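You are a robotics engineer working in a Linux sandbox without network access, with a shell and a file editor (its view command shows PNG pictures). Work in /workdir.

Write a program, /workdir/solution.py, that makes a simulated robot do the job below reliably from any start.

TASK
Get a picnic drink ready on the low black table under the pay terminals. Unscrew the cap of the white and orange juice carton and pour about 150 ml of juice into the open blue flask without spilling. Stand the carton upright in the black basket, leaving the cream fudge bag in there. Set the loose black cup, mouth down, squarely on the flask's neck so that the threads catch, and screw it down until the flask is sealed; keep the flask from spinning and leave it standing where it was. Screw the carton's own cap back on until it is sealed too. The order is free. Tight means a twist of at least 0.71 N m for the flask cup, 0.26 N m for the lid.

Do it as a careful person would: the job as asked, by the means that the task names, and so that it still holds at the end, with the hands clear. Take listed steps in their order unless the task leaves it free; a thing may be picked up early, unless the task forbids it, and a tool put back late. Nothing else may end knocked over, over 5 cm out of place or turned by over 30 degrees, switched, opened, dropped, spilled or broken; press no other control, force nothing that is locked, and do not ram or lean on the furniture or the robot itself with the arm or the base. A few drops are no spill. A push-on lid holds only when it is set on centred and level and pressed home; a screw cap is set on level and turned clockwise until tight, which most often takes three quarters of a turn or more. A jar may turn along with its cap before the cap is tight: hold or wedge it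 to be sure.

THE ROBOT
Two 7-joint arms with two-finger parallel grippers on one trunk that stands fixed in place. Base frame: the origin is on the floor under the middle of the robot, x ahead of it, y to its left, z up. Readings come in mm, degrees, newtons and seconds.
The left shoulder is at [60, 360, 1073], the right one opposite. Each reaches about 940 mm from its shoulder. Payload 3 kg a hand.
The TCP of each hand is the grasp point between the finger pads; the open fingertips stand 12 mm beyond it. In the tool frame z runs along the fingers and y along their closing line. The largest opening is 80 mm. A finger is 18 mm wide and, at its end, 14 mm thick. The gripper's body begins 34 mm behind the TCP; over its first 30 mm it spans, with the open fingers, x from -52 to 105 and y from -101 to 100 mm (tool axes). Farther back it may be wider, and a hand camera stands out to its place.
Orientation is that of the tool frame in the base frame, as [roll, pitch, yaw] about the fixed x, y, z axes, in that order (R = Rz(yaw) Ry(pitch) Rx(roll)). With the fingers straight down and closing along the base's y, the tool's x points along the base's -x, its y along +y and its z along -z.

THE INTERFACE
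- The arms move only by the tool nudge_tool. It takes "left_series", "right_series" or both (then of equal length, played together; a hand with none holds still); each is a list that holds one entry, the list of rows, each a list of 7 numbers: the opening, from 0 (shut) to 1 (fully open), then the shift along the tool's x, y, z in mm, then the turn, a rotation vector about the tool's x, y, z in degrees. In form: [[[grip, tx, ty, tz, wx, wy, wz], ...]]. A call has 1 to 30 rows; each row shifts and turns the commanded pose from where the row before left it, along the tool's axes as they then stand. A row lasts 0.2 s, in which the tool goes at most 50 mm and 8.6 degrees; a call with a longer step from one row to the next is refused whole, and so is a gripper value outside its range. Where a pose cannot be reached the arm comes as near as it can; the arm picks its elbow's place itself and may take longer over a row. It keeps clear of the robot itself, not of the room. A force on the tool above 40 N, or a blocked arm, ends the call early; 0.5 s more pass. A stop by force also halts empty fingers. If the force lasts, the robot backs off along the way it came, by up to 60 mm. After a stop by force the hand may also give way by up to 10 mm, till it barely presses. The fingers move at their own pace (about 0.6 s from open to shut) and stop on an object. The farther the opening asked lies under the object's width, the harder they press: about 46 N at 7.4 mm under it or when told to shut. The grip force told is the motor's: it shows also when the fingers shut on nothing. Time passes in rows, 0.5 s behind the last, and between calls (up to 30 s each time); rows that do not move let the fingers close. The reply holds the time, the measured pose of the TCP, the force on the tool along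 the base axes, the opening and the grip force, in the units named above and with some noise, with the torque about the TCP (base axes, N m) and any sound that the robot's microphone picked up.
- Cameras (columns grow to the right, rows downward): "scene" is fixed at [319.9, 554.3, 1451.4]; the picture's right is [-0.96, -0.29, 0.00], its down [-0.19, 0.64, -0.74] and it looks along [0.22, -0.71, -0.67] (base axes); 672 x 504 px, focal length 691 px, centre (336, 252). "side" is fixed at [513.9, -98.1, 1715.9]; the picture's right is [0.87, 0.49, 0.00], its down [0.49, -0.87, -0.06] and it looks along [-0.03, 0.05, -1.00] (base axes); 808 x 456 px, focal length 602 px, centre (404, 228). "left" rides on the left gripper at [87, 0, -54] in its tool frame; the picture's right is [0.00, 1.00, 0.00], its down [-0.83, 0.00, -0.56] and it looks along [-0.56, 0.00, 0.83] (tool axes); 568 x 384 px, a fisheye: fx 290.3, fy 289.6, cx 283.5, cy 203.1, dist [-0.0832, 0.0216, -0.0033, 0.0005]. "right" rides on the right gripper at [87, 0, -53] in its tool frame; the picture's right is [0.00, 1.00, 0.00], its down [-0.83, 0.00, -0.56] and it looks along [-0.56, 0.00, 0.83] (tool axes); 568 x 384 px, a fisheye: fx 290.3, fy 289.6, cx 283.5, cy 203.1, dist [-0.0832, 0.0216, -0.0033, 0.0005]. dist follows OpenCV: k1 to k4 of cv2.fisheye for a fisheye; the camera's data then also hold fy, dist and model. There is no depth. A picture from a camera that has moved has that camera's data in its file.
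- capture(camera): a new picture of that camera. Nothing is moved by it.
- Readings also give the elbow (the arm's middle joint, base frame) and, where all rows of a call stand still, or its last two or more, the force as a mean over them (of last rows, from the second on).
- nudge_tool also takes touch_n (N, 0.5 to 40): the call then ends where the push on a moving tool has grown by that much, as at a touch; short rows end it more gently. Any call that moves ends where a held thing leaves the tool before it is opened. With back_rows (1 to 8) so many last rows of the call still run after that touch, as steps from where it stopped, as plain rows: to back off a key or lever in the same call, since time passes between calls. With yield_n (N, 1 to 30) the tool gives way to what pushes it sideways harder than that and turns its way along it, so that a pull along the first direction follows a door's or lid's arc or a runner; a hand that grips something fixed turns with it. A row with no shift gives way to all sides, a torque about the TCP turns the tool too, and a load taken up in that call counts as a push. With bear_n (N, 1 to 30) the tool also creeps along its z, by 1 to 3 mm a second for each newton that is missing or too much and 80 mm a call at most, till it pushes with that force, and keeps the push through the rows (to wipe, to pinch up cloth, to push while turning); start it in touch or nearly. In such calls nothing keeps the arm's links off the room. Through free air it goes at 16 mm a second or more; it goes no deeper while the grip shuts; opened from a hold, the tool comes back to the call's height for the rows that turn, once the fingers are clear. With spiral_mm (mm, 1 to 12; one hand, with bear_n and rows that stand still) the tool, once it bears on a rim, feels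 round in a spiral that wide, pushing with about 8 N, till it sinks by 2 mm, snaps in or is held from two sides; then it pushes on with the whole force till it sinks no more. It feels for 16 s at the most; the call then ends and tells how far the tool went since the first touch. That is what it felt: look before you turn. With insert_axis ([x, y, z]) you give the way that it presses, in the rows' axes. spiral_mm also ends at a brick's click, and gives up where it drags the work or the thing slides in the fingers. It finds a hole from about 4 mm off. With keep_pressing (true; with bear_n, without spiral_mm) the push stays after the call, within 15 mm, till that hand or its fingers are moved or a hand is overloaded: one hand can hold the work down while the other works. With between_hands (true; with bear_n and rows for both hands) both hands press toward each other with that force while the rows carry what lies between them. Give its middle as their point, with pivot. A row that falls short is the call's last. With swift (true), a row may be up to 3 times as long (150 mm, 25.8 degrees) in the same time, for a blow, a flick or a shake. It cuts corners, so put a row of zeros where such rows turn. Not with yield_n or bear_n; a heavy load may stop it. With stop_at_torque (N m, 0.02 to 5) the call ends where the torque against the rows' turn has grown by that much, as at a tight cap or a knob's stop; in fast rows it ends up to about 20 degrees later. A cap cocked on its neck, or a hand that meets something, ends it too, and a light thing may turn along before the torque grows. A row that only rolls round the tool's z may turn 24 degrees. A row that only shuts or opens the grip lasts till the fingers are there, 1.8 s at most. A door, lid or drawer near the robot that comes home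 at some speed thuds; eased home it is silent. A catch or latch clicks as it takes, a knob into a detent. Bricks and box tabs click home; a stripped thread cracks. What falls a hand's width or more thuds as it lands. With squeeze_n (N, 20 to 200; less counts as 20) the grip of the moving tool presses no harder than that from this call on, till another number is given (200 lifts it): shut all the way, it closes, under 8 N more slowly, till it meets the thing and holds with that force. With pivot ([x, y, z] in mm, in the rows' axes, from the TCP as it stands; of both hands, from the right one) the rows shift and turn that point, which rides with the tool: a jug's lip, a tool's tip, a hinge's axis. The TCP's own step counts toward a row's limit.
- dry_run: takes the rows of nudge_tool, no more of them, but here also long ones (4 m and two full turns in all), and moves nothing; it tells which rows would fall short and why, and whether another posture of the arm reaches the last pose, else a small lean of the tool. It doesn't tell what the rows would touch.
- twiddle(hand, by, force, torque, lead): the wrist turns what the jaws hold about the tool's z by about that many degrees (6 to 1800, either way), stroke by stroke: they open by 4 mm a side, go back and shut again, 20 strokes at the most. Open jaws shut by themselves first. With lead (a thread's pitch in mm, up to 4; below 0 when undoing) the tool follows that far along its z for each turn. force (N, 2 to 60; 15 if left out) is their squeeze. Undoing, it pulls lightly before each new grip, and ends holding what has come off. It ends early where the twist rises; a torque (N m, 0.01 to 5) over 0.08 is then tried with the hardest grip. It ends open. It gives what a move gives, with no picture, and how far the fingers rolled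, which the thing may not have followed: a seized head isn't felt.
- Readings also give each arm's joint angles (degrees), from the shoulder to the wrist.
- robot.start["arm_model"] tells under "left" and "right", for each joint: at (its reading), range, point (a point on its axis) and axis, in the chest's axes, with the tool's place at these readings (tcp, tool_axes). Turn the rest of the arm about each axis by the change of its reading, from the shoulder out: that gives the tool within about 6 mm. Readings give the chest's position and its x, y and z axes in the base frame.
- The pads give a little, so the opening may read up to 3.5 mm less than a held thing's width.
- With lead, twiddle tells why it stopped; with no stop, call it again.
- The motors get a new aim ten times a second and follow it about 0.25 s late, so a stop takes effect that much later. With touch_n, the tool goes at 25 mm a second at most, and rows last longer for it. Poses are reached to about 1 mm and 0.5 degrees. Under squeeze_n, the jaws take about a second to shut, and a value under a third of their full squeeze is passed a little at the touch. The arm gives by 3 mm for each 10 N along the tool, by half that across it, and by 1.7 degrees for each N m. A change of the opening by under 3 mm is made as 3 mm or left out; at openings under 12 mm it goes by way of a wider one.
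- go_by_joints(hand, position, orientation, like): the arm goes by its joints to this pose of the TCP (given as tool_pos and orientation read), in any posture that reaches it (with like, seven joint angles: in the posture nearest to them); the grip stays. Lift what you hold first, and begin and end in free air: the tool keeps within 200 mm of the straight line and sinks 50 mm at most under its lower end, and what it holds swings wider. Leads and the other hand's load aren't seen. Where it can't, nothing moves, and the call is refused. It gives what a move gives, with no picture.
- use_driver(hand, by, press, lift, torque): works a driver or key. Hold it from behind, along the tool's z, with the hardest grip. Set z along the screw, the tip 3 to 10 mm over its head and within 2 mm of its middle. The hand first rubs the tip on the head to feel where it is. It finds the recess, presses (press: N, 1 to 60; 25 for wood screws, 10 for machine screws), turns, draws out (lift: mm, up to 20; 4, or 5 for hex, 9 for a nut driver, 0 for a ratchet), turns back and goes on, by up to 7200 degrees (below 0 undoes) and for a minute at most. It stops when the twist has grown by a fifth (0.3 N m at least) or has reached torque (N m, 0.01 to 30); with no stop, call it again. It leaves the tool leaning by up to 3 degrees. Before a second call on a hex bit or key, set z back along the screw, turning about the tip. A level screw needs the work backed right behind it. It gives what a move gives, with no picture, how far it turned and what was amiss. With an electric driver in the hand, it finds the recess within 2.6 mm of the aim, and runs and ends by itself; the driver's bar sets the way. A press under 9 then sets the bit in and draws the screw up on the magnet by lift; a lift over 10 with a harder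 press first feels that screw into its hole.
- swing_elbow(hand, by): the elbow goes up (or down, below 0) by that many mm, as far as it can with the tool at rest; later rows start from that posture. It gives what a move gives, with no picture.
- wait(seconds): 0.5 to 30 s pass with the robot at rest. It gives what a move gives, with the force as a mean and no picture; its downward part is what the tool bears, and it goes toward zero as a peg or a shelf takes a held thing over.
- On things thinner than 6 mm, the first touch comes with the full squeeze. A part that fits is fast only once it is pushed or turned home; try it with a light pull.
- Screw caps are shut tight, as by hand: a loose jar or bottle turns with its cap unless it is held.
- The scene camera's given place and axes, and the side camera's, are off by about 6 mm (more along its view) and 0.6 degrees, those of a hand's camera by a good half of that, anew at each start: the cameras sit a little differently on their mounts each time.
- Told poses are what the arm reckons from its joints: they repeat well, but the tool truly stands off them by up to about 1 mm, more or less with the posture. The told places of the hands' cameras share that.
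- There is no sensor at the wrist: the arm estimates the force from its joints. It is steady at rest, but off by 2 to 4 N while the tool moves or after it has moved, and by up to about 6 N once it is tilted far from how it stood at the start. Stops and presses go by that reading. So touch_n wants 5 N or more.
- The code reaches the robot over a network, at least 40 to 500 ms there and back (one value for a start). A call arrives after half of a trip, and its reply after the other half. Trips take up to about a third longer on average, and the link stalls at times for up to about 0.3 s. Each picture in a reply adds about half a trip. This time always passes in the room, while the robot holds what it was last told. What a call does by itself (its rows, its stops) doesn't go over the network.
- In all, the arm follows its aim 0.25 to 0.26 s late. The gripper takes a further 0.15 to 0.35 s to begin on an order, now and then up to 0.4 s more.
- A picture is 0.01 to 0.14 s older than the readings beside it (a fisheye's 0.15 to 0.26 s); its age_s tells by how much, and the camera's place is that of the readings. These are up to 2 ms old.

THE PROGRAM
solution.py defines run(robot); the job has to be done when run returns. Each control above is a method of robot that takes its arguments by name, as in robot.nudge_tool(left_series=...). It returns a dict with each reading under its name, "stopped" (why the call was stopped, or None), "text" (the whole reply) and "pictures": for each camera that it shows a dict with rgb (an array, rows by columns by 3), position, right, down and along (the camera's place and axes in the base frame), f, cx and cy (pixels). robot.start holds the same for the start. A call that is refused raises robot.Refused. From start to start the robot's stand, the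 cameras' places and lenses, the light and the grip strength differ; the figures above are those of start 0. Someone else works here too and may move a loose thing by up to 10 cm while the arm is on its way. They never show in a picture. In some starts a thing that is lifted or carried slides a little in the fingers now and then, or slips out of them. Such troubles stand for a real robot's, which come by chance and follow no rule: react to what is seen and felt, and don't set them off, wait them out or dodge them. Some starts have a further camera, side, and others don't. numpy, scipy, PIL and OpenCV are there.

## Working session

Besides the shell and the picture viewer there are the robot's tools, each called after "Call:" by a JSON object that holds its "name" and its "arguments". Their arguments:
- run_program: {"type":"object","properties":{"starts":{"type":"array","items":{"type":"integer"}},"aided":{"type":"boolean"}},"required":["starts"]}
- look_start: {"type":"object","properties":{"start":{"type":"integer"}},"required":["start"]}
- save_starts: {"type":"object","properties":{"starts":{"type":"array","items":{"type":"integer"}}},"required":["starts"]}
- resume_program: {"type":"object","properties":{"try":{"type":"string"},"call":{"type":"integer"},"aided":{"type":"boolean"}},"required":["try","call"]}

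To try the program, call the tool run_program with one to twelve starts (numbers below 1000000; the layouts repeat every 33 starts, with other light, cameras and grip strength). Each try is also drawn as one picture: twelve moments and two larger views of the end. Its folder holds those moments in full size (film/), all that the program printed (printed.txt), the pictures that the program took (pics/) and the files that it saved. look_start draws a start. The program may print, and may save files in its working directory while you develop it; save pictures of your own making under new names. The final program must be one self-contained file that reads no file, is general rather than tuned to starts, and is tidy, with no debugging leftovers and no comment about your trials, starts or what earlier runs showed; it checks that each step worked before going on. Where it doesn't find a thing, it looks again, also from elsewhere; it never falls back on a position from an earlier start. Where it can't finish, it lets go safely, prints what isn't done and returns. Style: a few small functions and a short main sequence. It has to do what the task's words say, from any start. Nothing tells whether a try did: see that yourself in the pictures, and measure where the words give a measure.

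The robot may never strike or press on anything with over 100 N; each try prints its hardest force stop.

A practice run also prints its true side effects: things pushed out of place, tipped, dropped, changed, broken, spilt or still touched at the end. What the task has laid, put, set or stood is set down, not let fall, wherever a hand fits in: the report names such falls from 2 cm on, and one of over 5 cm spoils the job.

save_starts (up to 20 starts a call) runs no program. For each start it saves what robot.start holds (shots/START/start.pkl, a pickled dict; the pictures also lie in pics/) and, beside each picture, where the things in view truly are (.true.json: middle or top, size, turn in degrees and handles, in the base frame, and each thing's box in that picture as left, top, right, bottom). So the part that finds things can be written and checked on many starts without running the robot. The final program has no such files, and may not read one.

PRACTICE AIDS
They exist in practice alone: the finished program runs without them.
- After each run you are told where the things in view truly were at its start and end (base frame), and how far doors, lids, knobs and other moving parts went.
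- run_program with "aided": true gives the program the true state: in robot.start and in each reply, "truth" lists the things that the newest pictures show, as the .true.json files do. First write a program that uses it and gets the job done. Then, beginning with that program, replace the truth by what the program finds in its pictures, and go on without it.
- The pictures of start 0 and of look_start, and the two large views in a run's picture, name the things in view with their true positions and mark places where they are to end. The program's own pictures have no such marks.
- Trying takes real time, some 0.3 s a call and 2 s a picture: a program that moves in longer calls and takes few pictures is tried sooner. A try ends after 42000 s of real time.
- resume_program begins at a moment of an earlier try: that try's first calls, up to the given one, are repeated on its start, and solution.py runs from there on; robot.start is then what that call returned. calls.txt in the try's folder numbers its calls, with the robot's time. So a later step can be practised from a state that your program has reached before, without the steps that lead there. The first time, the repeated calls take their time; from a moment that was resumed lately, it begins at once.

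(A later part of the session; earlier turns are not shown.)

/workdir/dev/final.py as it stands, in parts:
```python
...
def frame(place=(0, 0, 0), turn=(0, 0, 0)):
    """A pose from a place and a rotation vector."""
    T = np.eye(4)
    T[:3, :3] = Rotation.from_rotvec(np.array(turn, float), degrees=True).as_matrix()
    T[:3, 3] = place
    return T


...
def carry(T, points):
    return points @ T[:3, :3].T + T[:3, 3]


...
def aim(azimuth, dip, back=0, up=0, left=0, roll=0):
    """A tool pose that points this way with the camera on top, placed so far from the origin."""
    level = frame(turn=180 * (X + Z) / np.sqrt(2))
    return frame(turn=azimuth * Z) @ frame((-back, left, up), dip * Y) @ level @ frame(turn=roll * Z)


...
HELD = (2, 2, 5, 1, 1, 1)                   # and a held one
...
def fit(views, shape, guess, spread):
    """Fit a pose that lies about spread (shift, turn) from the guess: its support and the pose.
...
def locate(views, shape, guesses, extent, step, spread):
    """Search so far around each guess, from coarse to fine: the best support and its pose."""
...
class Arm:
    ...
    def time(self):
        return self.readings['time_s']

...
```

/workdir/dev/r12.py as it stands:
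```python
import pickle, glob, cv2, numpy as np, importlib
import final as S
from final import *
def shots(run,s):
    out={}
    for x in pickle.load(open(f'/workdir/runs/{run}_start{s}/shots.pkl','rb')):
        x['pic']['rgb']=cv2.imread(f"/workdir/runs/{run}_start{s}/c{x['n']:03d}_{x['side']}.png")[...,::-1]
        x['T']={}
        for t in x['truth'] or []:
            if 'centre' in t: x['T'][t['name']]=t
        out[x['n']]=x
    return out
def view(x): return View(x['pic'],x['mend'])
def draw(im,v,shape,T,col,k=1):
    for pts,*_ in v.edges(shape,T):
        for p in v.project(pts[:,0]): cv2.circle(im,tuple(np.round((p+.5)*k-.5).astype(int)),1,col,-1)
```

```bash
cd /workdir/dev && cat > w5.py <<'E'
from r12 import *
import time, sys
np.set_printoptions(precision=1,suppress=True,linewidth=200)
H=dict(carton=(carton_shape,'juice carton',233,'right'),cup=(cup_shape,'flask cup',66.4,'right'),lid=(lid_shape,'lid',11,'left'))
def held(name):
    shape,tn,h,side=H[name]
    for s in(17,18,19,21,22,23,26,27,28):
        for n,x in shots('012',s).items():
            t=x['T'].get(tn)
            if x['side']!=side or not t: continue
            c=np.array(t['centre']); p=carry(inv(x['pose']),c)
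            if norm(p[1:])>14 or abs(p[0])>(70 if name=='carton' else 25) or t['tilt']>4 and name!='lid': continue
            Rm=np.eye(4)
            if name=='carton': Rm=x['pose']@inv(aim(0,0))
            if name=='lid': Rm=x['pose']@inv(aim(0,90))
            Rm[:3,3]=c; yield s,n,view(x),Rm@frame(-h/2*Z)
for name in sys.argv[1:]:
    shape,_,h,_=H[name]; last=None; k=0
    for s,n,v,T in held(name):
        k=k+1 if s==last else 0; last=s
        if name!='cup' and k%3: continue
        o=[]
        t=time.time()
        for dz in(0,2,4,8,15):
            q,F=fit([v],shape,T@frame((.7,-.5,dz)),HELD); e=carry(F,h*Z)-carry(T,h*Z); o.append('%.2f %s'%(q,e if dz<3 else '%.1f'%e[2]))
        t=(time.time()-t)/5; t1=time.time(); G=T@frame((.7,-.5,17)); q,F=locate([v],shape,[G@frame(z*Z) for z in range(-45,26,10)],(2,2,4),2,HELD)
        print(name,s,n,' | '.join(o),'|| wide %.2f'%q,carry(F,h*Z)-carry(T,h*Z),'%.2fs %.2fs'%(t,time.time()-t1))
E
python3 w5.py cup carton lid
```

```text
cup 17 75 0.71 [ 0.4 -0.4  0.5] | 0.72 [ 0.4 -0.4  0.5] | 0.72 0.6 | 0.46 6.9 | 0.34 15.6 || wide 0.71 [ 0.4 -0.3  0.4] 0.01s 0.07s
cup 17 77 0.75 [-0.   0.2  0.5] | 0.67 [-0.   0.1  0.7] | 0.53 3.2 | 0.42 7.2 | 0.37 14.2 || wide 0.77 [-0.   0.2  0.2] 0.01s 0.07s
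cup 17 79 0.84 [ 0.1 -0.4  0.9] | 0.85 [ 0.1 -0.4  0.9] | 0.85 0.9 | 0.50 7.6 | 0.34 15.0 || wide 0.84 [ 0.1 -0.5  0.9] 0.01s 0.07s
cup 17 81 0.89 [0.3 1.  0.6] | 0.88 [0.3 1.  0.6] | 0.65 1.7 | 0.40 7.4 | 0.28 13.6 || wide 0.88 [0.3 0.9 0.6] 0.01s 0.07s
cup 19 75 0.78 [-0.2 -0.2  0.9] | 0.77 [-0.2 -0.2  0.9] | 0.79 0.9 | 0.53 7.8 | 0.37 14.3 || wide 0.79 [-0.2 -0.2  0.9] 0.01s 0.07s
cup 19 77 0.78 [0.3 0.3 1.3] | 0.78 [0.3 0.3 1.3] | 0.80 1.3 | 0.47 7.2 | 0.39 13.3 || wide 0.82 [0.3 0.2 1.2] 0.01s 0.07s
cup 19 79 0.87 [-0.  -0.2  1.2] | 0.86 [-0.  -0.2  1.2] | 0.87 1.2 | 0.51 6.6 | 0.38 14.9 || wide 0.87 [ 0.  -0.2  1.2] 0.01s 0.06s
cup 19 81 0.91 [-0.5  0.7  0. ] | 0.90 [-0.5  0.7  0. ] | 0.46 2.7 | 0.35 7.8 | 0.36 14.3 || wide 0.90 [-0.4  0.6  0.1] 0.01s 0.09s
cup 22 75 0.78 [ 0.1 -0.2  1.1] | 0.80 [ 0.1 -0.2  1.2] | 0.79 1.2 | 0.43 6.8 | 0.32 14.1 || wide 0.78 [ 0.1 -0.3  1.2] 0.01s 0.11s
cup 22 77 0.76 [ 0.9 -1.   0.6] | 0.75 [ 0.9 -1.   0.6] | 0.72 0.7 | 0.46 5.4 | 0.34 12.5 || wide 0.73 [ 0.9 -1.   0.6] 0.01s 0.11s
cup 22 79 0.90 [-0.1 -0.9  1.1] | 0.88 [-0.1 -0.9  1.1] | 0.90 1.1 | 0.51 5.5 | 0.37 13.5 || wide 0.88 [-0.1 -0.9  1.1] 0.01s 0.12s
cup 22 81 0.85 [ 0.5 -0.5 -0. ] | 0.84 [ 0.5 -0.5 -0. ] | 0.84 -0.0 | 0.31 6.9 | 0.25 14.2 || wide 0.85 [ 0.5 -0.5 -0. ] 0.01s 0.11s
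cup 28 83 0.85 [ 0.1 -1.3  0.2] | 0.84 [ 0.1 -1.3  0.3] | 0.55 1.3 | 0.34 8.4 | 0.31 14.8 || wide 0.83 [ 0.1 -1.3  0.3] 0.01s 0.08s
cup 28 85 0.72 [ 0.2 -1.  -0.9] | 0.72 [ 0.1 -1.  -0.9] | 0.46 2.2 | 0.35 8.3 | 0.29 13.5 || wide 0.79 [ 0.2 -0.9 -1. ] 0.01s 0.12s
cup 28 87 0.81 [ 0.9 -1.5 -0.5] | 0.83 [ 0.9 -1.5 -0.5] | 0.58 0.7 | 0.37 6.8 | 0.29 15.8 || wide 0.82 [ 0.8 -1.5 -0.6] 0.01s 0.12s
cup 28 89 0.86 [ 0.7 -0.4 -0.4] | 0.71 [ 0.9 -0.8  0.5] | 0.72 0.5 | 0.30 6.5 | 0.28 14.0 || wide 0.87 [ 0.7 -0.4 -0.4] 0.01s 0.12s
cup 28 94 0.83 [ 1.3 -1.2 -0.4] | 0.70 [ 0.2 -0.9  0.5] | 0.69 0.5 | 0.38 6.9 | 0.40 14.1 || wide 0.79 [ 1.2 -1.2 -0.5] 0.01s 0.13s
cup 28 96 0.72 [ 0.8 -0.5 -0.7] | 0.71 [ 0.8 -0.5 -0.6] | 0.57 2.8 | 0.39 6.4 | 0.36 14.1 || wide 0.72 [ 0.8 -0.5 -0.7] 0.01s 0.11s
cup 28 98 0.84 [ 1.5 -1.4 -0.4] | 0.82 [ 1.5 -1.4 -0.3] | 0.83 -0.4 | 0.43 6.0 | 0.29 15.6 || wide 0.82 [ 1.4 -1.4 -0.4] 0.01s 0.11s
cup 28 100 0.85 [ 0.3 -0.4 -0.9] | 0.85 [ 0.2 -0.4 -0.9] | 0.55 0.4 | 0.32 6.7 | 0.32 14.1 || wide 0.86 [ 0.3 -0.4 -0.9] 0.01s 0.12s
cup 28 105 0.74 [ 0.9 -1.1 -0.2] | 0.74 [ 0.9 -1.1 -0.1] | 0.75 -0.1 | 0.39 6.3 | 0.38 15.5 || wide 0.79 [ 1.9 -1.4 -1.1] 0.01s 0.12s
cup 28 107 0.66 [ 0.9 -1.3 -0.2] | 0.66 [ 0.9 -1.2 -0.2] | 0.70 -0.1 | 0.36 6.9 | 0.28 13.9 || wide 0.79 [ 1.8 -1.5 -1.4] 0.01s 0.11s
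cup 28 109 0.86 [ 0.9 -1.2  0.2] | 0.86 [ 0.9 -1.2  0.2] | 0.86 0.2 | 0.43 5.5 | 0.28 15.3 || wide 0.87 [ 0.8 -1.2  0.2] 0.01s 0.12s
cup 28 111 0.88 [ 0.9 -0.4 -0.7] | 0.72 [ 1.2 -1.1  0.1] | 0.74 0.1 | 0.31 6.3 | 0.18 15.5 || wide 0.89 [ 0.9 -0.4 -0.7] 0.01s 0.11s
carton 17 12 0.77 [ 1.2 -0.1  0.1] | 0.76 [ 1.2 -0.1  0.1] | 0.15 3.8 | 0.14 7.7 | 0.16 14.2 || wide 0.78 [ 1.2 -0.1  0.1] 0.02s 0.21s
carton 17 31 0.84 [ 0.8 -0.7  0.4] | 0.82 [ 0.8 -0.7  0.4] | 0.41 0.7 | 0.16 8.5 | 0.14 14.7 || wide 0.84 [ 0.8 -0.7  0.4] 0.02s 0.19s
carton 17 63 0.78 [ 0.1 -0.2 -0. ] | 0.77 [ 0.1 -0.2 -0. ] | 0.16 2.9 | 0.18 8.1 | 0.22 15.2 || wide 0.80 [ 0.2 -0.2 -0. ] 0.01s 0.13s
carton 18 12 0.74 [0.5 0.2 0.3] | 0.74 [0.5 0.2 0.3] | 0.16 3.5 | 0.17 8.2 | 0.21 14.9 || wide 0.72 [0.5 0.1 0.3] 0.01s 0.14s
carton 18 31 0.70 [0.4 0.2 0.4] | 0.70 [0.4 0.2 0.4] | 0.15 3.8 | 0.15 8.2 | 0.21 14.6 || wide 0.70 [0.4 0.2 0.4] 0.01s 0.14s
carton 18 37 0.72 [0.1 0.2 0.1] | 0.70 [0.1 0.2 0.1] | 0.14 3.8 | 0.17 7.7 | 0.16 15.7 || wide 0.70 [0.1 0.2 0.1] 0.01s 0.15s
carton 19 12 0.77 [ 0.2 -0.1  0.2] | 0.79 [ 0.2 -0.1  0.2] | 0.16 4.3 | 0.13 7.8 | 0.17 14.5 || wide 0.78 [ 0.2 -0.1  0.2] 0.01s 0.15s
carton 19 31 0.82 [ 0.6 -0.4 -0.5] | 0.83 [ 0.6 -0.4 -0.5] | 0.16 3.7 | 0.18 8.1 | 0.16 14.6 || wide 0.84 [ 0.6 -0.4 -0.4] 0.01s 0.13s
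carton 19 63 0.79 [-0.2  0.1  0.2] | 0.82 [-0.2  0.1  0.2] | 0.16 3.5 | 0.14 8.3 | 0.15 15.6 || wide 0.81 [-0.2  0.1  0.2] 0.01s 0.13s
carton 21 12 0.78 [0.4 0.9 0.2] | 0.79 [0.4 0.9 0.2] | 0.16 3.9 | 0.14 7.8 | 0.14 14.3 || wide 0.79 [0.4 0.9 0.2] 0.02s 0.23s
carton 21 31 0.83 [ 0.   1.4 -0.2] | 0.83 [ 0.   1.4 -0.2] | 0.16 4.1 | 0.14 8.4 | 0.16 15.2 || wide 0.83 [ 0.   1.3 -0.2] 0.02s 0.23s
carton 21 37 0.76 [-0.2  0.6 -0.2] | 0.78 [-0.2  0.6 -0.2] | 0.14 4.3 | 0.14 8.4 | 0.16 14.5 || wide 0.76 [-0.2  0.6 -0.2] 0.02s 0.22s
carton 22 12 0.70 [ 1.5 -1.7  0.1] | 0.72 [ 1.5 -1.7  0.1] | 0.72 0.1 | 0.15 7.8 | 0.16 15.8 || wide 0.70 [ 1.5 -1.6  0.1] 0.02s 0.21s
carton 22 31 0.80 [ 1.7 -0.9 -0.1] | 0.80 [ 1.7 -0.9 -0.1] | 0.21 1.1 | 0.18 7.4 | 0.17 13.0 || wide 0.80 [ 1.6 -0.9 -0.1] 0.02s 0.20s
carton 22 63 0.81 [ 1.  -1.6  0.1] | 0.83 [ 1.  -1.6  0.1] | 0.18 1.8 | 0.16 8.0 | 0.20 15.1 || wide 0.82 [ 1.  -1.6  0.1] 0.02s 0.22s
carton 23 12 0.74 [ 0.2  0.8 -0.1] | 0.72 [ 0.2  0.8 -0.1] | 0.17 4.0 | 0.16 7.3 | 0.18 15.5 || wide 0.72 [ 0.1  0.8 -0.1] 0.01s 0.14s
carton 23 31 0.74 [-0.4  0.7 -0. ] | 0.74 [-0.4  0.7 -0. ] | 0.16 4.4 | 0.16 8.6 | 0.20 15.5 || wide 0.71 [-0.5  0.7 -0. ] 0.01s 0.14s
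carton 23 37 0.71 [-0.1 -0.1 -0. ] | 0.72 [-0.1 -0.1 -0. ] | 0.17 4.0 | 0.16 8.3 | 0.17 15.0 || wide 0.71 [-0.1 -0.1 -0. ] 0.01s 0.13s
carton 26 12 0.80 [ 0.5  0.3 -0. ] | 0.79 [ 0.5  0.3 -0. ] | 0.15 4.3 | 0.15 6.3 | 0.18 14.3 || wide 0.79 [ 0.5  0.2 -0. ] 0.01s 0.14s
carton 26 31 0.79 [ 1.   0.5 -0.2] | 0.79 [ 1.   0.5 -0.2] | 0.79 -0.2 | 0.13 7.3 | 0.12 14.5 || wide 0.80 [ 1.   0.4 -0.2] 0.01s 0.11s
carton 27 12 0.80 [0.9 0.6 0.6] | 0.77 [0.9 0.5 0.6] | 0.80 0.6 | 0.17 8.1 | 0.19 14.9 || wide 0.78 [0.9 0.5 0.6] 0.01s 0.17s
carton 27 31 0.79 [ 1.2 -0.7  0.3] | 0.77 [ 1.2 -0.7  0.3] | 0.77 0.3 | 0.18 8.8 | 0.14 14.8 || wide 0.78 [ 1.2 -0.7  0.3] 0.01s 0.14s
carton 27 37 0.74 [1.9 0.1 0.3] | 0.74 [1.9 0.1 0.3] | 0.75 0.3 | 0.16 7.1 | 0.15 14.3 || wide 0.73 [1.8 0.1 0.3] 0.01s 0.15s
carton 28 12 0.68 [ 0.8  0.  -0.4] | 0.69 [ 1.   0.4 -0.4] | 0.14 3.9 | 0.14 7.6 | 0.21 13.0 || wide 0.71 [ 0.8  0.  -0.4] 0.01s 0.14s
carton 28 31 0.74 [ 1.3 -1.   0. ] | 0.75 [ 1.3 -0.9  0. ] | 0.18 3.0 | 0.16 8.5 | 0.24 14.8 || wide 0.77 [ 1.4 -1.  -0. ] 0.01s 0.15s
carton 28 62 0.64 [ 1.9 -1.1 -0.5] | 0.66 [ 2.  -0.7 -0.4] | 0.13 1.2 | 0.18 6.7 | 0.21 13.4 || wide 0.71 [ 1.9 -1.  -0.5] 0.01s 0.13s
lid 17 25 0.95 [-0.3  1.2 -0.6] | 0.93 [-0.3  1.2 -0.6] | 0.93 -0.6 | 0.17 3.9 | 0.02 13.3 || wide 0.97 [-0.   1.1 -0.8] 0.01s 0.05s
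lid 17 51 0.77 [0.3 1.1 0.1] | 0.77 [0.3 1.1 0.1] | 0.22 4.5 | 0.23 7.7 | 0.08 14.6 || wide 0.78 [ 0.4  0.8 -0.2] 0.01s 0.05s
lid 17 57 0.82 [ 0.5  1.1 -0.5] | 0.83 [ 0.5  1.2 -0.4] | 0.20 3.3 | 0.08 8.3 | 0.10 14.2 || wide 0.82 [ 0.6  0.8 -0.8] 0.01s 0.05s
lid 18 25 0.90 [0.2 0.1 0.4] | 0.88 [0.2 0.1 0.4] | 0.88 0.4 | 0.08 6.0 | 0.05 12.8 || wide 0.92 [ 1.3 -0.5 -0.4] 0.01s 0.05s
lid 19 25 0.88 [0.3 0.1 0.2] | 0.88 [0.3 0.1 0.2] | 0.85 0.2 | 0.10 5.9 | 0.03 13.6 || wide 0.92 [ 0.7 -0.2 -0.1] 0.01s 0.05s
lid 19 51 0.73 [-0.2  0.5  0.2] | 0.75 [-0.3  0.7  0.4] | 0.35 3.3 | 0.33 3.4 | 0.02 15.1 || wide 0.75 [ 0.  -0.3 -0.5] 0.01s 0.05s
lid 19 57 0.85 [-0.2  0.5 -0.3] | 0.85 [-0.3  0.5 -0.3] | 0.85 -0.2 | 0.15 5.9 | 0.02 15.2 || wide 0.85 [-0.3  0.6 -0.2] 0.01s 0.05s
lid 21 25 0.90 [-0.7 -0.9 -0.6] | 0.88 [-0.7 -0.8 -0.5] | 0.87 -0.5 | 0.10 7.7 | 0.02 13.2 || wide 0.90 [-0.4 -1.1 -0.8] 0.01s 0.05s
lid 22 25 0.97 [-0.1 -0.2  0.3] | 0.98 [-0.1 -0.2  0.3] | 0.98 0.3 | 0.17 6.1 | 0.03 13.8 || wide 0.98 [ 0.6 -0.6 -0.2] 0.01s 0.05s
lid 22 51 0.78 [-0.5 -0.1 -0.2] | 0.78 [-0.5 -0.  -0.1] | 0.25 3.2 | 0.18 6.1 | 0.10 14.6 || wide 0.78 [-0.3 -0.8 -0.7] 0.01s 0.05s
lid 22 57 0.92 [-0.5 -0.2 -0.7] | 0.92 [-0.5 -0.1 -0.6] | 0.90 -0.6 | 0.18 8.2 | 0.10 14.0 || wide 0.90 [-0.4 -0.5 -0.9] 0.01s 0.05s
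lid 23 25 0.83 [ 0.4 -0.1 -0.3] | 0.87 [ 0.4 -0.1 -0.3] | 0.83 -0.2 | 0.08 7.1 | 0.02 14.0 || wide 0.88 [ 0.8 -0.3 -0.6] 0.01s 0.05s
lid 26 25 0.88 [-1.  -0.2  0.3] | 0.87 [-1.1 -0.2  0.4] | 0.88 0.4 | 0.07 6.1 | 0.02 13.5 || wide 0.87 [-1.  -0.2  0.3] 0.01s 0.05s
lid 26 41 0.82 [-0.6  0.8 -0.2] | 0.83 [-0.7  0.9 -0.2] | 0.82 -0.2 | 0.08 5.9 | 0.00 13.9 || wide 0.83 [-0.6  0.8 -0.2] 0.01s 0.05s
lid 26 58 0.85 [-0.8  0.4 -0.2] | 0.85 [-0.8  0.4 -0.2] | 0.83 -0.3 | 0.12 6.3 | 0.03 12.7 || wide 0.85 [-0.5  0.2 -0.5] 0.01s 0.05s
lid 26 65 0.85 [-0.2 -0.3 -0.3] | 0.82 [-0.2 -0.3 -0.2] | 0.85 -0.2 | 0.13 7.2 | 0.02 12.5 || wide 0.85 [ 0.1 -0.5 -0.5] 0.01s 0.05s
lid 26 77 0.82 [-0.6  0.4 -0.1] | 0.82 [-0.6  0.4 -0. ] | 0.82 -0.0 | 0.10 6.2 | 0.03 12.0 || wide 0.85 [-0.3  0.3 -0.3] 0.01s 0.06s
lid 26 85 0.87 [-0.3  0.3 -0.2] | 0.80 [-0.4  0.4 -0.1] | 0.87 -0.1 | 0.08 7.8 | 0.02 13.8 || wide 0.87 [-0.1  0.3 -0.4] 0.01s 0.08s
lid 26 91 0.85 [-1.1  0.4  0.1] | 0.82 [-1.2  0.5  0.1] | 0.83 0.1 | 0.07 7.4 | 0.02 13.2 || wide 0.90 [-0.7  0.2 -0.3] 0.01s 0.06s
lid 27 25 0.90 [-0.8  1.2  0.6] | 0.92 [-0.8  1.2  0.6] | 0.90 0.6 | 0.15 5.4 | 0.03 14.7 || wide 0.95 [-0.2  0.9  0. ] 0.01s 0.05s
lid 28 25 0.90 [ 0.2 -0.5  0.1] | 0.90 [ 0.2 -0.5  0.1] | 0.90 0.2 | 0.10 7.0 | 0.02 13.2 || wide 0.90 [ 0.7 -0.9 -0.3] 0.01s 0.06s
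lid 28 51 0.75 [-0.6 -0.6  0.4] | 0.75 [-0.6 -0.5  0.4] | 0.73 0.4 | 0.18 6.5 | 0.12 13.5 || wide 0.78 [-0.4 -1.7 -0.5] 0.01s 0.05s
lid 28 57 0.88 [-0.4 -0.5  0.3] | 0.85 [-0.4 -0.4  0.4] | 0.85 0.4 | 0.12 8.6 | 0.00 16.0 || wide 0.85 [-0.2 -1.3 -0.4] 0.01s 0.06s
```

```bash
cd /workdir/dev; cat build.sh; cat f_const.py f_bot.py
```

```text
#!/bin/bash
cd /workdir/dev; python3 - "$@" <<'P'
import sys
v=open('f_vis.py').read(); mark='\n\n# ---------------------------------------------------------------- shapes'
a,b=v.split(mark); s=a+open('f_const.py').read()+mark+b+open('f_bot.py').read()+open('f_job.py').read()
open('final.py','w').write(s)
open('../solution.py','w').write(s+''.join('\n\n'+open(f).read() for f in sys.argv[1:]))
P


# ---------------------------------------------------------------- settings

SERVING = 150           # ml
JUICE_WEIGHT = 0.0102   # N per ml
FIRST_TILT, LAST_TILT = 55, 112
LID_PITCH = 3
LID_TWIST = 0.42        # N m, with a margin over what counts as tight
CUP_TWIST = 0.71        # N m, where the cup begins to be tight
GENTLE = 28             # N, a squeeze that the carton and the cup bear
BASKET_FLOOR = 3.5

SEEN = 0.45             # the share of a thing's edges that must show
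STANDING = (10, 10, 0.5, 0.3, 0.3, 10)      # how far a standing thing may lie off its guess
HELD = (2, 2, 5, 1, 1, 1)                   # and a held one
TRIES = 3
ASIDES = ((0, 0, 0), (0, 0, 0), (-20, 30, 20), (-20, -30, 20), (-40, 0, 50))    # other places to look from
REST = np.zeros(6)

CARTON_GRIP = aim(0, 0, 8, 144)
CUP_GRIP = aim(-75, 20, 7, CUP_SEAT + 50)
PARKED = frame((-175, 280, 374), -25 * X) @ aim(180, 90)    # the left hand, looking at the basket

LEVEL_POSTURE = [72, 20, -19, 150, -124, 78, -6]
OVERHEAD_POSTURE = [25, 38, -2, 103, 2, 42, -33]
PARKED_POSTURE = [33, 15, -42, 126, 43, 56, -53]
SIDEWAYS_POSTURE = [0, 26, -5, 135, 85, 94, 18]


# ---------------------------------------------------------------- things

class Thing:
    """Something upright: how it looks, how big it is and where it last stood."""

    def __init__(self, name, shape, height, width=None, body=None, turns=(), spread=STANDING):
        self.name, self.shape, self.height, self.width = name, shape, height, width
        self.body, self.turns, self.spread, self.pose = body, turns, spread, None

    def stand(self, T):
        """Take on a pose, set upright under the top. A round thing has no turn."""
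        turn = heading(T[:3, 0]) if self.turns else 0
        self.pose = frame(carry(T, self.height * Z) - self.height * Z, turn * Z)

    def station(self, T):
        """A pose given from the thing's foot, square with the side that faces the robot."""
        return frame(self.pose[:3, 3], ((heading(self.pose[:3, 0]) + 45) % 90 - 45) * Z) @ T

    def spot(self, view, shape):
        """Find the thing where it was, or as far off as someone may have moved it: how far it is off."""
        near = locate([view], shape, [self.pose], (12, 12, 0), 3, self.spread)
        wide = locate([view], shape, around(self.pose, (80, 80, 0), 80, (0, *self.turns)), (40, 40, 0), 4, self.spread)
        support, T = near if near[0] > wide[0] - 0.12 else wide
        if support < SEEN:
            return np.inf
        before = self.pose[:3, 3]
        self.stand(T)
        return norm(self.pose[:3, 3] - before)


class Gauge:
    """How much juice has run out, judged from the weight that the hand loses.

    Weights compare only while the arm rests, so a model fills the gaps: the juice above the lip
    runs out at a rate that goes with its square. Many fillings and rates are tried side by side."""

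    def __init__(self, time, tilt):
        self.filling, self.ease = grid(np.arange(100, 900, 2), np.geomspace(0.8e-3, 2e-3, 11)).T
        self.misfit = 20 * np.log(self.ease / 1.27e-3) ** 2
        self.left, self.time, self.tilt, self.weights = self.filling, time, tilt, []

    @staticmethod
    def kept(tilt):
        """The millilitres that stay below the lip at this tilt."""
        return 14.2 * np.clip(22 + np.linspace(14, 229, 100) / np.tan(np.radians(tilt)), 0, 66).mean()

    def left_at(self, time):
        above = np.maximum(self.left - self.kept(self.tilt), 0)
        return self.left - above + above / (1 + self.ease * above * (time - self.time))

    def tip(self, time, tilt):
        self.left, self.time, self.tilt, self.weights = self.left_at(time), time, tilt, []

    def weigh(self, time, force):
        self.weights.append((force / JUICE_WEIGHT, self.left_at(time)))
        if len(self.weights) > 1:
            (read_before, left_before), (read, left) = self.weights[-2:]
            scatter = 1.4 + 0.05 * (left_before - left)
            miss = (read - read_before - (left_before - left)) / scatter
            self.misfit += 2.5 * np.log1p(miss ** 2 / 4) + np.log(scatter)

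    def poured(self, time):
        return np.average(self.filling - self.left_at(time), weights=np.exp(self.misfit.min() - self.misfit))

    def safe_tilt(self, time):
        """The steepest tilt at which the fullest likely carton still pours gently."""
        fullest = self.left_at(time)[self.misfit < self.misfit.min() + 2].max()
        return next((t for t in np.arange(FIRST_TILT, LAST_TILT, 0.1) if self.kept(t) < fullest - 120), LAST_TILT)


# ---------------------------------------------------------------- arms

class Trouble(Exception):
    """A step cannot be finished."""


class Slipped(Trouble):
    """A thing is not between the fingers where it should be."""


class Arm:
    """An arm with its camera and what it holds. Both arms share the newest readings."""

    def __init__(self, robot, side, readings):
        self.robot, self.side, self.readings = robot, side, readings
        self.opening, self.load, self.grasp = self['grip_width'], None, None
        support, mend = calibrate(readings['pictures'][side], self.pose, self.opening)
        self.mend = mend if support > SEEN else np.eye(4)

    def __getitem__(self, name):
        return np.array(self.readings[f'{self.side}_{name}'])

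    @property
    def pose(self):
        return frame(self['tool_pos'], Rotation.from_euler('xyz', self['orientation'], degrees=True).as_rotvec(True))

    @property
    def time(self):
        return self.readings['time_s']

    @property
    def tilt(self):
        """How far the hand leans from having its camera on top."""
        return np.degrees(np.arccos(np.clip(self.pose[2, 0], -1, 1)))

    @property
    def top(self):
        """The top of the held thing, in the tool's frame."""
        return carry(self.grasp, self.load.height * Z)

    def call(self, control, **arguments):
        """Work a control and keep its readings: why it was stopped, if it was."""
        reply = getattr(self.robot, control)(**arguments)
        self.readings.update(reply)
        stop = reply.get('stopped') or ''
        if self.load and ('left the tool' in stop or self['grip_width'] < self.load.width - 8):
            name, self.load = self.load.name, None
            raise Slipped(f'the {name} slipped out of the fingers')
        return stop

    def play(self, rows, **options):
        """Play rows of shifts and turns. Only the options may end them early."""
        rows = [[float(value) for value in (self.opening / 80, *row)] for row in rows]
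        for first in range(0, len(rows), 30):
            stop = self.call('nudge_tool', **{f'{self.side}_series': [rows[first:first + 30]]}, **options)
            if stop and not options:
                raise Trouble(f'the {self.side} hand was {stop}')
            if stop:
                return

    def rows(self, poses, pace=35):
        """Rows that lead through these poses in straight lines."""
        way = [self.pose]
        for goal in poses:
            start, step = way[-1], unframe(inv(way[-1]) @ goal)
            count = int(max(norm(step[:3]) / pace, norm(step[3:]) / 7)) + 1
            way += [start @ frame(*np.split(step * k / count, 2)) for k in range(1, count + 1)]
        return [unframe(inv(a) @ b) for a, b in zip(way, way[1:])]

    def move(self, *poses, pace=35):
        self.play(self.rows(poses, pace) + [REST])

    def reach(self, *poses, pace=15):
        """Move, and make sure that the last pose is reached."""
        for way in (poses, poses[-1:]):
            self.move(*way, pace=pace)
            miss = unframe(inv(self.pose) @ poses[-1])
            if norm(miss[:3]) < 2.5 and norm(miss[3:]) < 2.5:
                return
        raise Trouble(f'the {self.side} hand cannot reach its place')

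    def jump(self, T, posture):
        angles = Rotation.from_matrix(T[:3, :3]).as_euler('xyz', degrees=True)
        stop = self.call('go_by_joints', hand=self.side, position=T[:3, 3].tolist(), orientation=angles.tolist(),
                         like=posture)
        if stop:
            raise Trouble(f'the {self.side} arm was {stop}')

    def back_off(self, length):
        self.move(self.pose @ frame(-length * Z), pace=20)

    def grip(self, opening, **options):
        self.opening = opening
        self.play([REST], **options)

    def hold(self, thing, squeeze=200):
        self.grip(0, squeeze_n=squeeze)
        if abs(self['grip_width'] - thing.width) > 5:
            raise Slipped(f'the fingers did not close on the {thing.name}')
        self.load, self.grasp = thing, inv(self.pose) @ thing.pose

    def release(self):
        if self.load:
            self.load.stand(self.pose @ self.grasp)
        self.load = None
        self.grip(80)

    def bring(self, T):
        """The tool pose, turned like T, that has the held thing's top at T."""
        return T @ frame(-self.top)

    def lower(self, T):
        """Sink to this pose and a little further, until a touch: how high over it the hand rests."""
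        self.play(self.rows([frame(-7 * Z) @ T], pace=1.8), touch_n=6)
        return self.pose[2, 3] - T[2, 3]

    def look(self):
        """A new picture. The held thing is found in it again, in case it has slid."""
        self.call('capture', camera=self.side)
        view = View(self.readings['pictures'][self.side], self.mend)
        if self.load:
            support, T = locate([view], self.load.shape, [self.pose @ self.grasp], (3, 3, 21), 3, HELD)
            if support > SEEN:
                self.grasp = frame(carry(inv(self.pose) @ T, self.load.height * Z) - self.top) @ self.grasp
        return view

    def mask(self, view):
        """Leave the held thing out of a picture."""
        if self.load:
            view.hide(carry(self.pose @ self.grasp, self.load.body))
        return view
```

```bash
cd /workdir/dev; cat f_job.py
```

```text
# ---------------------------------------------------------------- shared moves

class Job:
    """The two arms and the things on the table."""

    def __init__(self, robot):
        readings = dict(robot.start)
        self.left, self.right = Arm(robot, 'left', readings), Arm(robot, 'right', readings)
        self.carton = Thing('carton', carton_shape, 233, 66, CARTON_BODY, (-30, 30), (10, 10, 3, 0.4, 0.4, 10))
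        self.lid = Thing('lid', lid_shape, 11, 26, LID_BODY)
        self.flask = Thing('flask', flask_shape, 253, 73)
        self.cup = Thing('cup', cup_shape, 66, 72, CUP_BODY)
        self.basket = Thing('basket', basket_shape, 83, turns=(-18, -9, 9, 18))


def home_in(arm, thing, shape, far, near):
    """Look at a thing from afar and from near by until both looks agree: the last view."""
    for aside in ASIDES:
        outlook = thing.station(frame(aside) @ far)
        arm.move(outlook)
        if thing.spot(arm.mask(arm.look()), shape) > 15:
            continue
        arm.move(thing.station(near))
        view = arm.mask(arm.look())
        if thing.spot(view, shape) < 6:
            return view
        arm.move(outlook)
    raise Trouble(f'the {thing.name} is not to be seen')


def take(job, arm, grasp, height=0):
    """Grasp a thing and lift it so high; once more if it is missed, or slips out and stays behind."""
    for _ in range(TRIES):
        try:
            grasp(job)
            arm.move(frame(height * Z) @ arm.pose, pace=20)
            return
        except Slipped as slip:
            print(f'Once more: {slip}.')
            arm.release()
            arm.back_off(50)
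    raise Trouble('it keeps slipping out of the fingers')


def put_back(arm):
    """Set down what a hand still holds where it belongs, let go and draw back."""
    if arm.load:
        home = arm.load.pose @ inv(arm.grasp)
        if norm((home - arm.pose)[:3, 3]) > 10:
            shift = (arm.pose - home)[:3, 3]
            arm.move(frame(shift) @ home, frame(max(shift[2], 20) * Z) @ home)
            arm.lower(home)
    arm.release()
    arm.back_off(60)


# ---------------------------------------------------------------- the carton

def survey(job):
    """Find the things from above. The flask's foot tells the table's height."""
    for aside in ASIDES[1:]:
        job.left.move(frame(aside) @ frame((420, 280, 1000)) @ aim(180, 90))
        job.right.move(frame(aside) @ frame((400, -220, 1000)) @ aim(180, 90))
        views = [job.left.look(), job.right.look()]
        found = {job.flask: locate(views, flask_shape, around(frame((600, 0, 600)), (150, 300, 150), 150),
                                   (75, 75, 75), 37, (10, 10, 10, 0.3, 0.3, 1))}
        table = frame((600, 0, found[job.flask][1][2, 3]))
        for thing, guesses, extent, step in (
                (job.carton, around(table, (160, 320, 0), 160, range(0, 180, 30)), (80, 80, 0), 13),
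                (job.cup, around(table, (200, 400, 0), 100), (50, 50, 0), 5),
                (job.basket, around(table, (0, 0, 0), 1, range(0, 180, 9)), (250, 350, 0), 11)):
            found[thing] = locate(views, thing.shape, guesses, extent, step, STANDING)
        missing = [thing.name for thing, (support, _) in found.items() if support < SEEN]
        if not missing:
            for thing, (_, T) in found.items():
                thing.stand(T)
            return job.right.jump(frame((470, -80, 900)) @ aim(0, 2), LEVEL_POSTURE)
    raise Trouble('not to be seen: ' + ', '.join(missing))


def grasp_carton(job):
    """The right hand holds the carton from the side, coming down steeply to keep its arm free."""
    right, carton = job.right, job.carton
    if right.load:
        return
    home_in(right, carton, carton_shape, aim(0, 0, 85, 292), aim(0, 0, 58, 207))
    right.reach(carton.station(aim(0, 0, 30, 175)), carton.station(CARTON_GRIP))
    right.hold(carton, GENTLE)
    right.look()
    carton.stand(right.pose @ right.grasp)
    for thing in (job.flask, job.cup, job.basket):
        thing.pose[2, 3] = carton.pose[2, 3]


def sight_top(job, shape):
    """Bring the left hand over the top of the held carton."""
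    far, near = aim(120, 90, up=322), aim(120, 90, up=280)
    job.left.jump(job.carton.station(far), OVERHEAD_POSTURE)
    home_in(job.left, job.carton, shape, far, near)


def unscrew_lid(job):
    left, lid = job.left, job.lid
    left.grip(38)
    sight_top(job, capped_shape)
    lid.pose = job.carton.station(frame(LID_SEAT * Z))
    left.reach(lid.station(aim(120, 90, up=12)))
    left.hold(lid)
    for _ in range(TRIES):
        if 'come off' in left.call('twiddle', hand='left', by=-450, force=30, lead=-LID_PITCH):
            return
    raise Trouble('the lid does not come off')


def open_carton(job):
    take(job, job.right, grasp_carton)
    take(job, job.left, unscrew_lid, 100)
    job.left.jump(job.basket.station(PARKED), PARKED_POSTURE)
    job.left.look()


def tilted(job, tilt, short=9):
    """The tool pose that has the spout just over the flask's mouth, so far short of its middle."""
    over = np.interp(tilt, (0, 55, 65, 90, 120), (109, 56, 54, 40.5, 30))
    aside = short + np.interp(tilt, (0, 65), (136, 0))
    return job.right.bring(job.flask.station(aim(-10, 0, 0, job.flask.height + over, aside, tilt)))


def meter_out(job):
    """Tip the carton in steps, weighing between them, and tip it back in time: the millilitres poured."""
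    right, delay, slid = job.right, 0, False
    gauge = Gauge(right.time, right.tilt)
    while gauge.poured(right.time + 2 * delay + 1.5) < SERVING and len(gauge.weights) < 15:
        steeper = gauge.safe_tilt(right.time)
        slack = len(gauge.weights) > 1 and steeper > gauge.tilt + 1 and gauge.poured(right.time) < SERVING - 25
        if slid or slack:
            tilt, slid = steeper if slack else gauge.tilt, False
            right.move(*(tilted(job, t) for t in [*np.arange(gauge.tilt + 4, tilt, 4), tilt]))
            gauge.tip(right.time - 0.55, right.tilt)
        else:
            before, top = right.time, right.top
            right.call('wait', seconds=0.5)
            gauge.weigh(right.time - 0.25, right['mean force'][2])
            delay = right.time - before - 1
            right.look()
            slid = norm(right.top - top) > 3
    totals = np.array([gauge.poured(right.time + delay + 0.35 + 0.2 * rests) for rests in range(20)])
    rests = abs(totals - SERVING).argmin()
    right.move(*[right.pose] * rests, *(tilted(job, t, 5) for t in np.linspace(gauge.tilt, 0, 25)[1:]))
    return totals[rests]


def pour(job):
    right = job.right
    take(job, right, grasp_carton, 130)
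    right.look()
    beside = aim(-10, 0, 50, job.flask.height + 109, 150)
    home_in(right, job.flask, flask_shape, right.bring(beside @ frame(-45 * Z)), right.bring(beside))
    right.move(*(tilted(job, tilt) for tilt in range(0, FIRST_TILT + 1, 5)))
    poured = meter_out(job)
    right.move(right.bring(job.flask.station(beside)))
    right.look()
    if poured < SERVING - 20:
        raise Trouble(f'only {poured:.0f} ml came out')


def free_place(basket, view):
    """A pose in the basket that is clear of the fudge bag, the one bright thing in there."""
    points = grid(np.arange(-100, 101, 4), np.arange(-32, 33, 4), np.arange(40, 81, 5))
    px = view.project(carry(basket.pose, points))
    light = view.sample('light', px)
    bright = (light > np.percentile(light, 25) + 85) & (view.sample('clear', px) > 0.5)
    if bright.sum() > 100:
        bag = np.median(points[bright, 0])
        place = carry(basket.pose, np.clip(bag - np.copysign(90, bag), -55, 55) * X)
        return frame(place - basket.pose[:3, 3]) @ basket.station(np.eye(4))


def stand_carton(job):
    left, right, carton = job.left, job.right, job.carton
    for aside in ASIDES[1:]:
        view = home_in(left, job.basket, basket_shape, PARKED, frame(aside) @ frame((40, -60, -50)) @ PARKED)
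        place = free_place(job.basket, right.mask(view))
        left.move(job.basket.station(PARKED))
        if place is None:
            continue
        waiting, standing = right.pose, place @ aim(4, 0, up=carton.height + BASKET_FLOOR)
        right.reach(right.bring(frame(115 * Z) @ standing), pace=30)
        right.look()
        if right.lower(right.bring(standing)) < 6:
            return right.release()
        right.move(right.bring(frame(115 * Z) @ standing), waiting)
    raise Trouble('there is no free place in the basket')


def seat_lid(job):
    """Set the lid on the spout; if it rests on the rim, feel round until it sinks."""
    left = job.left
    sight_top(job, spout_shape)
    for gap in (8, 3):
        left.move(left.bring(job.carton.station(aim(120, 90, up=job.carton.height + job.lid.height + gap))))
        left.look()
    left.play([REST] * 8, bear_n=6)
    if (left.pose @ left.grasp)[2, 3] - job.carton.pose[2, 3] > LID_SEAT + 5:
        left.play([REST] * 5, bear_n=8, spiral_mm=3)


def lid_is_down(job):
    view = job.right.look()
    shut = job.right.pose @ job.right.grasp @ frame(LID_SEAT * Z)
    support, T = locate([view], lid_shape, [shut], (3, 3, 6), 1.5, (1, 1, 3, 0.3, 0.3, 1))
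    return support > SEEN and T[2, 3] < shut[2, 3] + 1.3


def close_carton(job):
    left, right, carton = job.left, job.right, job.carton
    right.reach(carton.station(CARTON_GRIP))
    right.hold(carton, GENTLE)
    for _ in range(TRIES):
        seat_lid(job)
        left.load = None
        tight = any('torque' in left.call('twiddle', hand='left', by=540, force=20, torque=LID_TWIST, lead=LID_PITCH)
                    for _ in range(2))
        left.grip(42)
        left.back_off(90)
        if tight and lid_is_down(job):
            right.release()
            right.move(frame(15 * Z) @ right.pose @ frame(-60 * Z), pace=20)
            return left.jump(job.basket.station(PARKED), PARKED_POSTURE)
        take(job, left, unscrew_lid, 90)
    raise Trouble('the lid does not go tight')


# ---------------------------------------------------------------- the flask

def grasp_cup(job):
    right, cup = job.right, job.cup
    home_in(right, cup, cup_shape, aim(-30, 22, 83, 178), aim(-30, 22, 56, 77))
    right.reach(cup.station(aim(-30, 22, 7, 47)))
    right.hold(cup, GENTLE)


def set_cup(job):
    right, flask = job.right, job.flask

    def over_seat(up, back=0):
        return right.bring(flask.station(aim(-30, 22, back, CUP_SEAT + job.cup.height + up)))

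    take(job, right, grasp_cup, 190)
    for _ in range(TRIES):
        home_in(right, flask, flask_shape, aim(-30, 22, 145, 250), aim(-30, 22, 120, 234))
        for up, back in ((70, 95), (63, 0)):
            right.move(over_seat(up, back), pace=25)
            right.look()
        right.reach(over_seat(58))
        if right.lower(over_seat(0)) < 6:
            right.release()
            return right.back_off(70)
        right.move(over_seat(63), over_seat(70, 110), pace=20)
    raise Trouble('the cup does not go over the neck')


def screw_row(angle, sink):
    """The row that turns the left hand clockwise about the cup's axis and lets it sink."""
    return unframe(inv(CUP_GRIP) @ frame(-sink * Z, -angle * Z) @ CUP_GRIP)


def turn_cup(job):
    """Screw the cup down stroke by stroke, creeping once it resists, until it is home: the angle turned."""
    left, right = job.left, job.right
    idle, turned, resisted = [], 0, 0

    def twist():
        return (left['moment'][2] - right['moment'][2]) / 2

    def swept():
        return heading(start[:3, 2]) - heading(left.pose[:3, 2])

    while turned < 720:
        start = job.flask.station(frame(-min(turned / 90, 4) * Z) @ CUP_GRIP)
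        left.reach(start)
        left.hold(job.cup)
        idle.append(twist())
        if not resisted:
            left.play([screw_row(3.6, 0.4)] * 3 + [screw_row(3.6, 0.04)] * 9, stop_at_torque=0.55)
        for _ in range(int((43 - swept()) / 2.5)):
            left.play([screw_row(2.5, 0.03)])
            resisted += 2.5 * (twist() - np.mean(idle) > CUP_TWIST)
            if resisted > 32 or twist() - np.mean(idle) > 2 * CUP_TWIST:
                return turned + swept()
        turned += swept()
        left.release()
    raise Trouble('the threads do not catch')


def seal_flask(job):
    left, right, flask = job.left, job.right, job.flask
    home_in(right, flask, cupped_shape, aim(-5, 0, 100, 184), aim(-5, 0, 75, 99))
    right.reach(flask.station(aim(-5, 0, 7, 99)), pace=10)
    right.hold(flask)
    far = aim(-90, 20, 170, 334)
    left.grip(80)
    left.jump(flask.station(far), SIDEWAYS_POSTURE)
    home_in(left, flask, cupped_shape, far, CUP_GRIP @ frame(-60 * Z))
    job.cup.pose = flask.station(frame(CUP_SEAT * Z))
    if turn_cup(job) < 200:
        raise Trouble('the cup jams on its thread')
    left.release()
    left.back_off(90)
    right.release()
    right.move(right.pose @ frame(-75 * Z), right.pose @ frame((100, 0, -105)), pace=20)


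# ---------------------------------------------------------------- the job

STEPS = ((survey, 'find the things'),
         (open_carton, "unscrew the carton's lid"),
         (pour, 'pour the juice'),
         (stand_carton, 'stand the carton in the basket'),
         (close_carton, 'screw the lid back on'),
         (set_cup, 'set the cup on the flask'),
         (seal_flask, 'screw the cup down'))


def let_go(job, robot):
    for arm in (job.right, job.left):
        if arm.load is job.lid:
            job.lid.pose = job.carton.station(frame(LID_SEAT * Z))
        try:
            put_back(arm)
        except (Trouble, robot.Refused) as why:
            print(f'The {arm.side} hand is not clear: {why}')


def run(robot):
    job = Job(robot)
    for done, (step, _) in enumerate(STEPS):
        try:
            step(job)
        except (Trouble, robot.Refused) as why:
            let_go(job, robot)
            print(f'Stopped: {why}. Not done:', '; '.join(name for _, name in STEPS[done:]))
            return
    print('Done: the juice is in the flask, the carton is in the basket, and both are sealed.')
```

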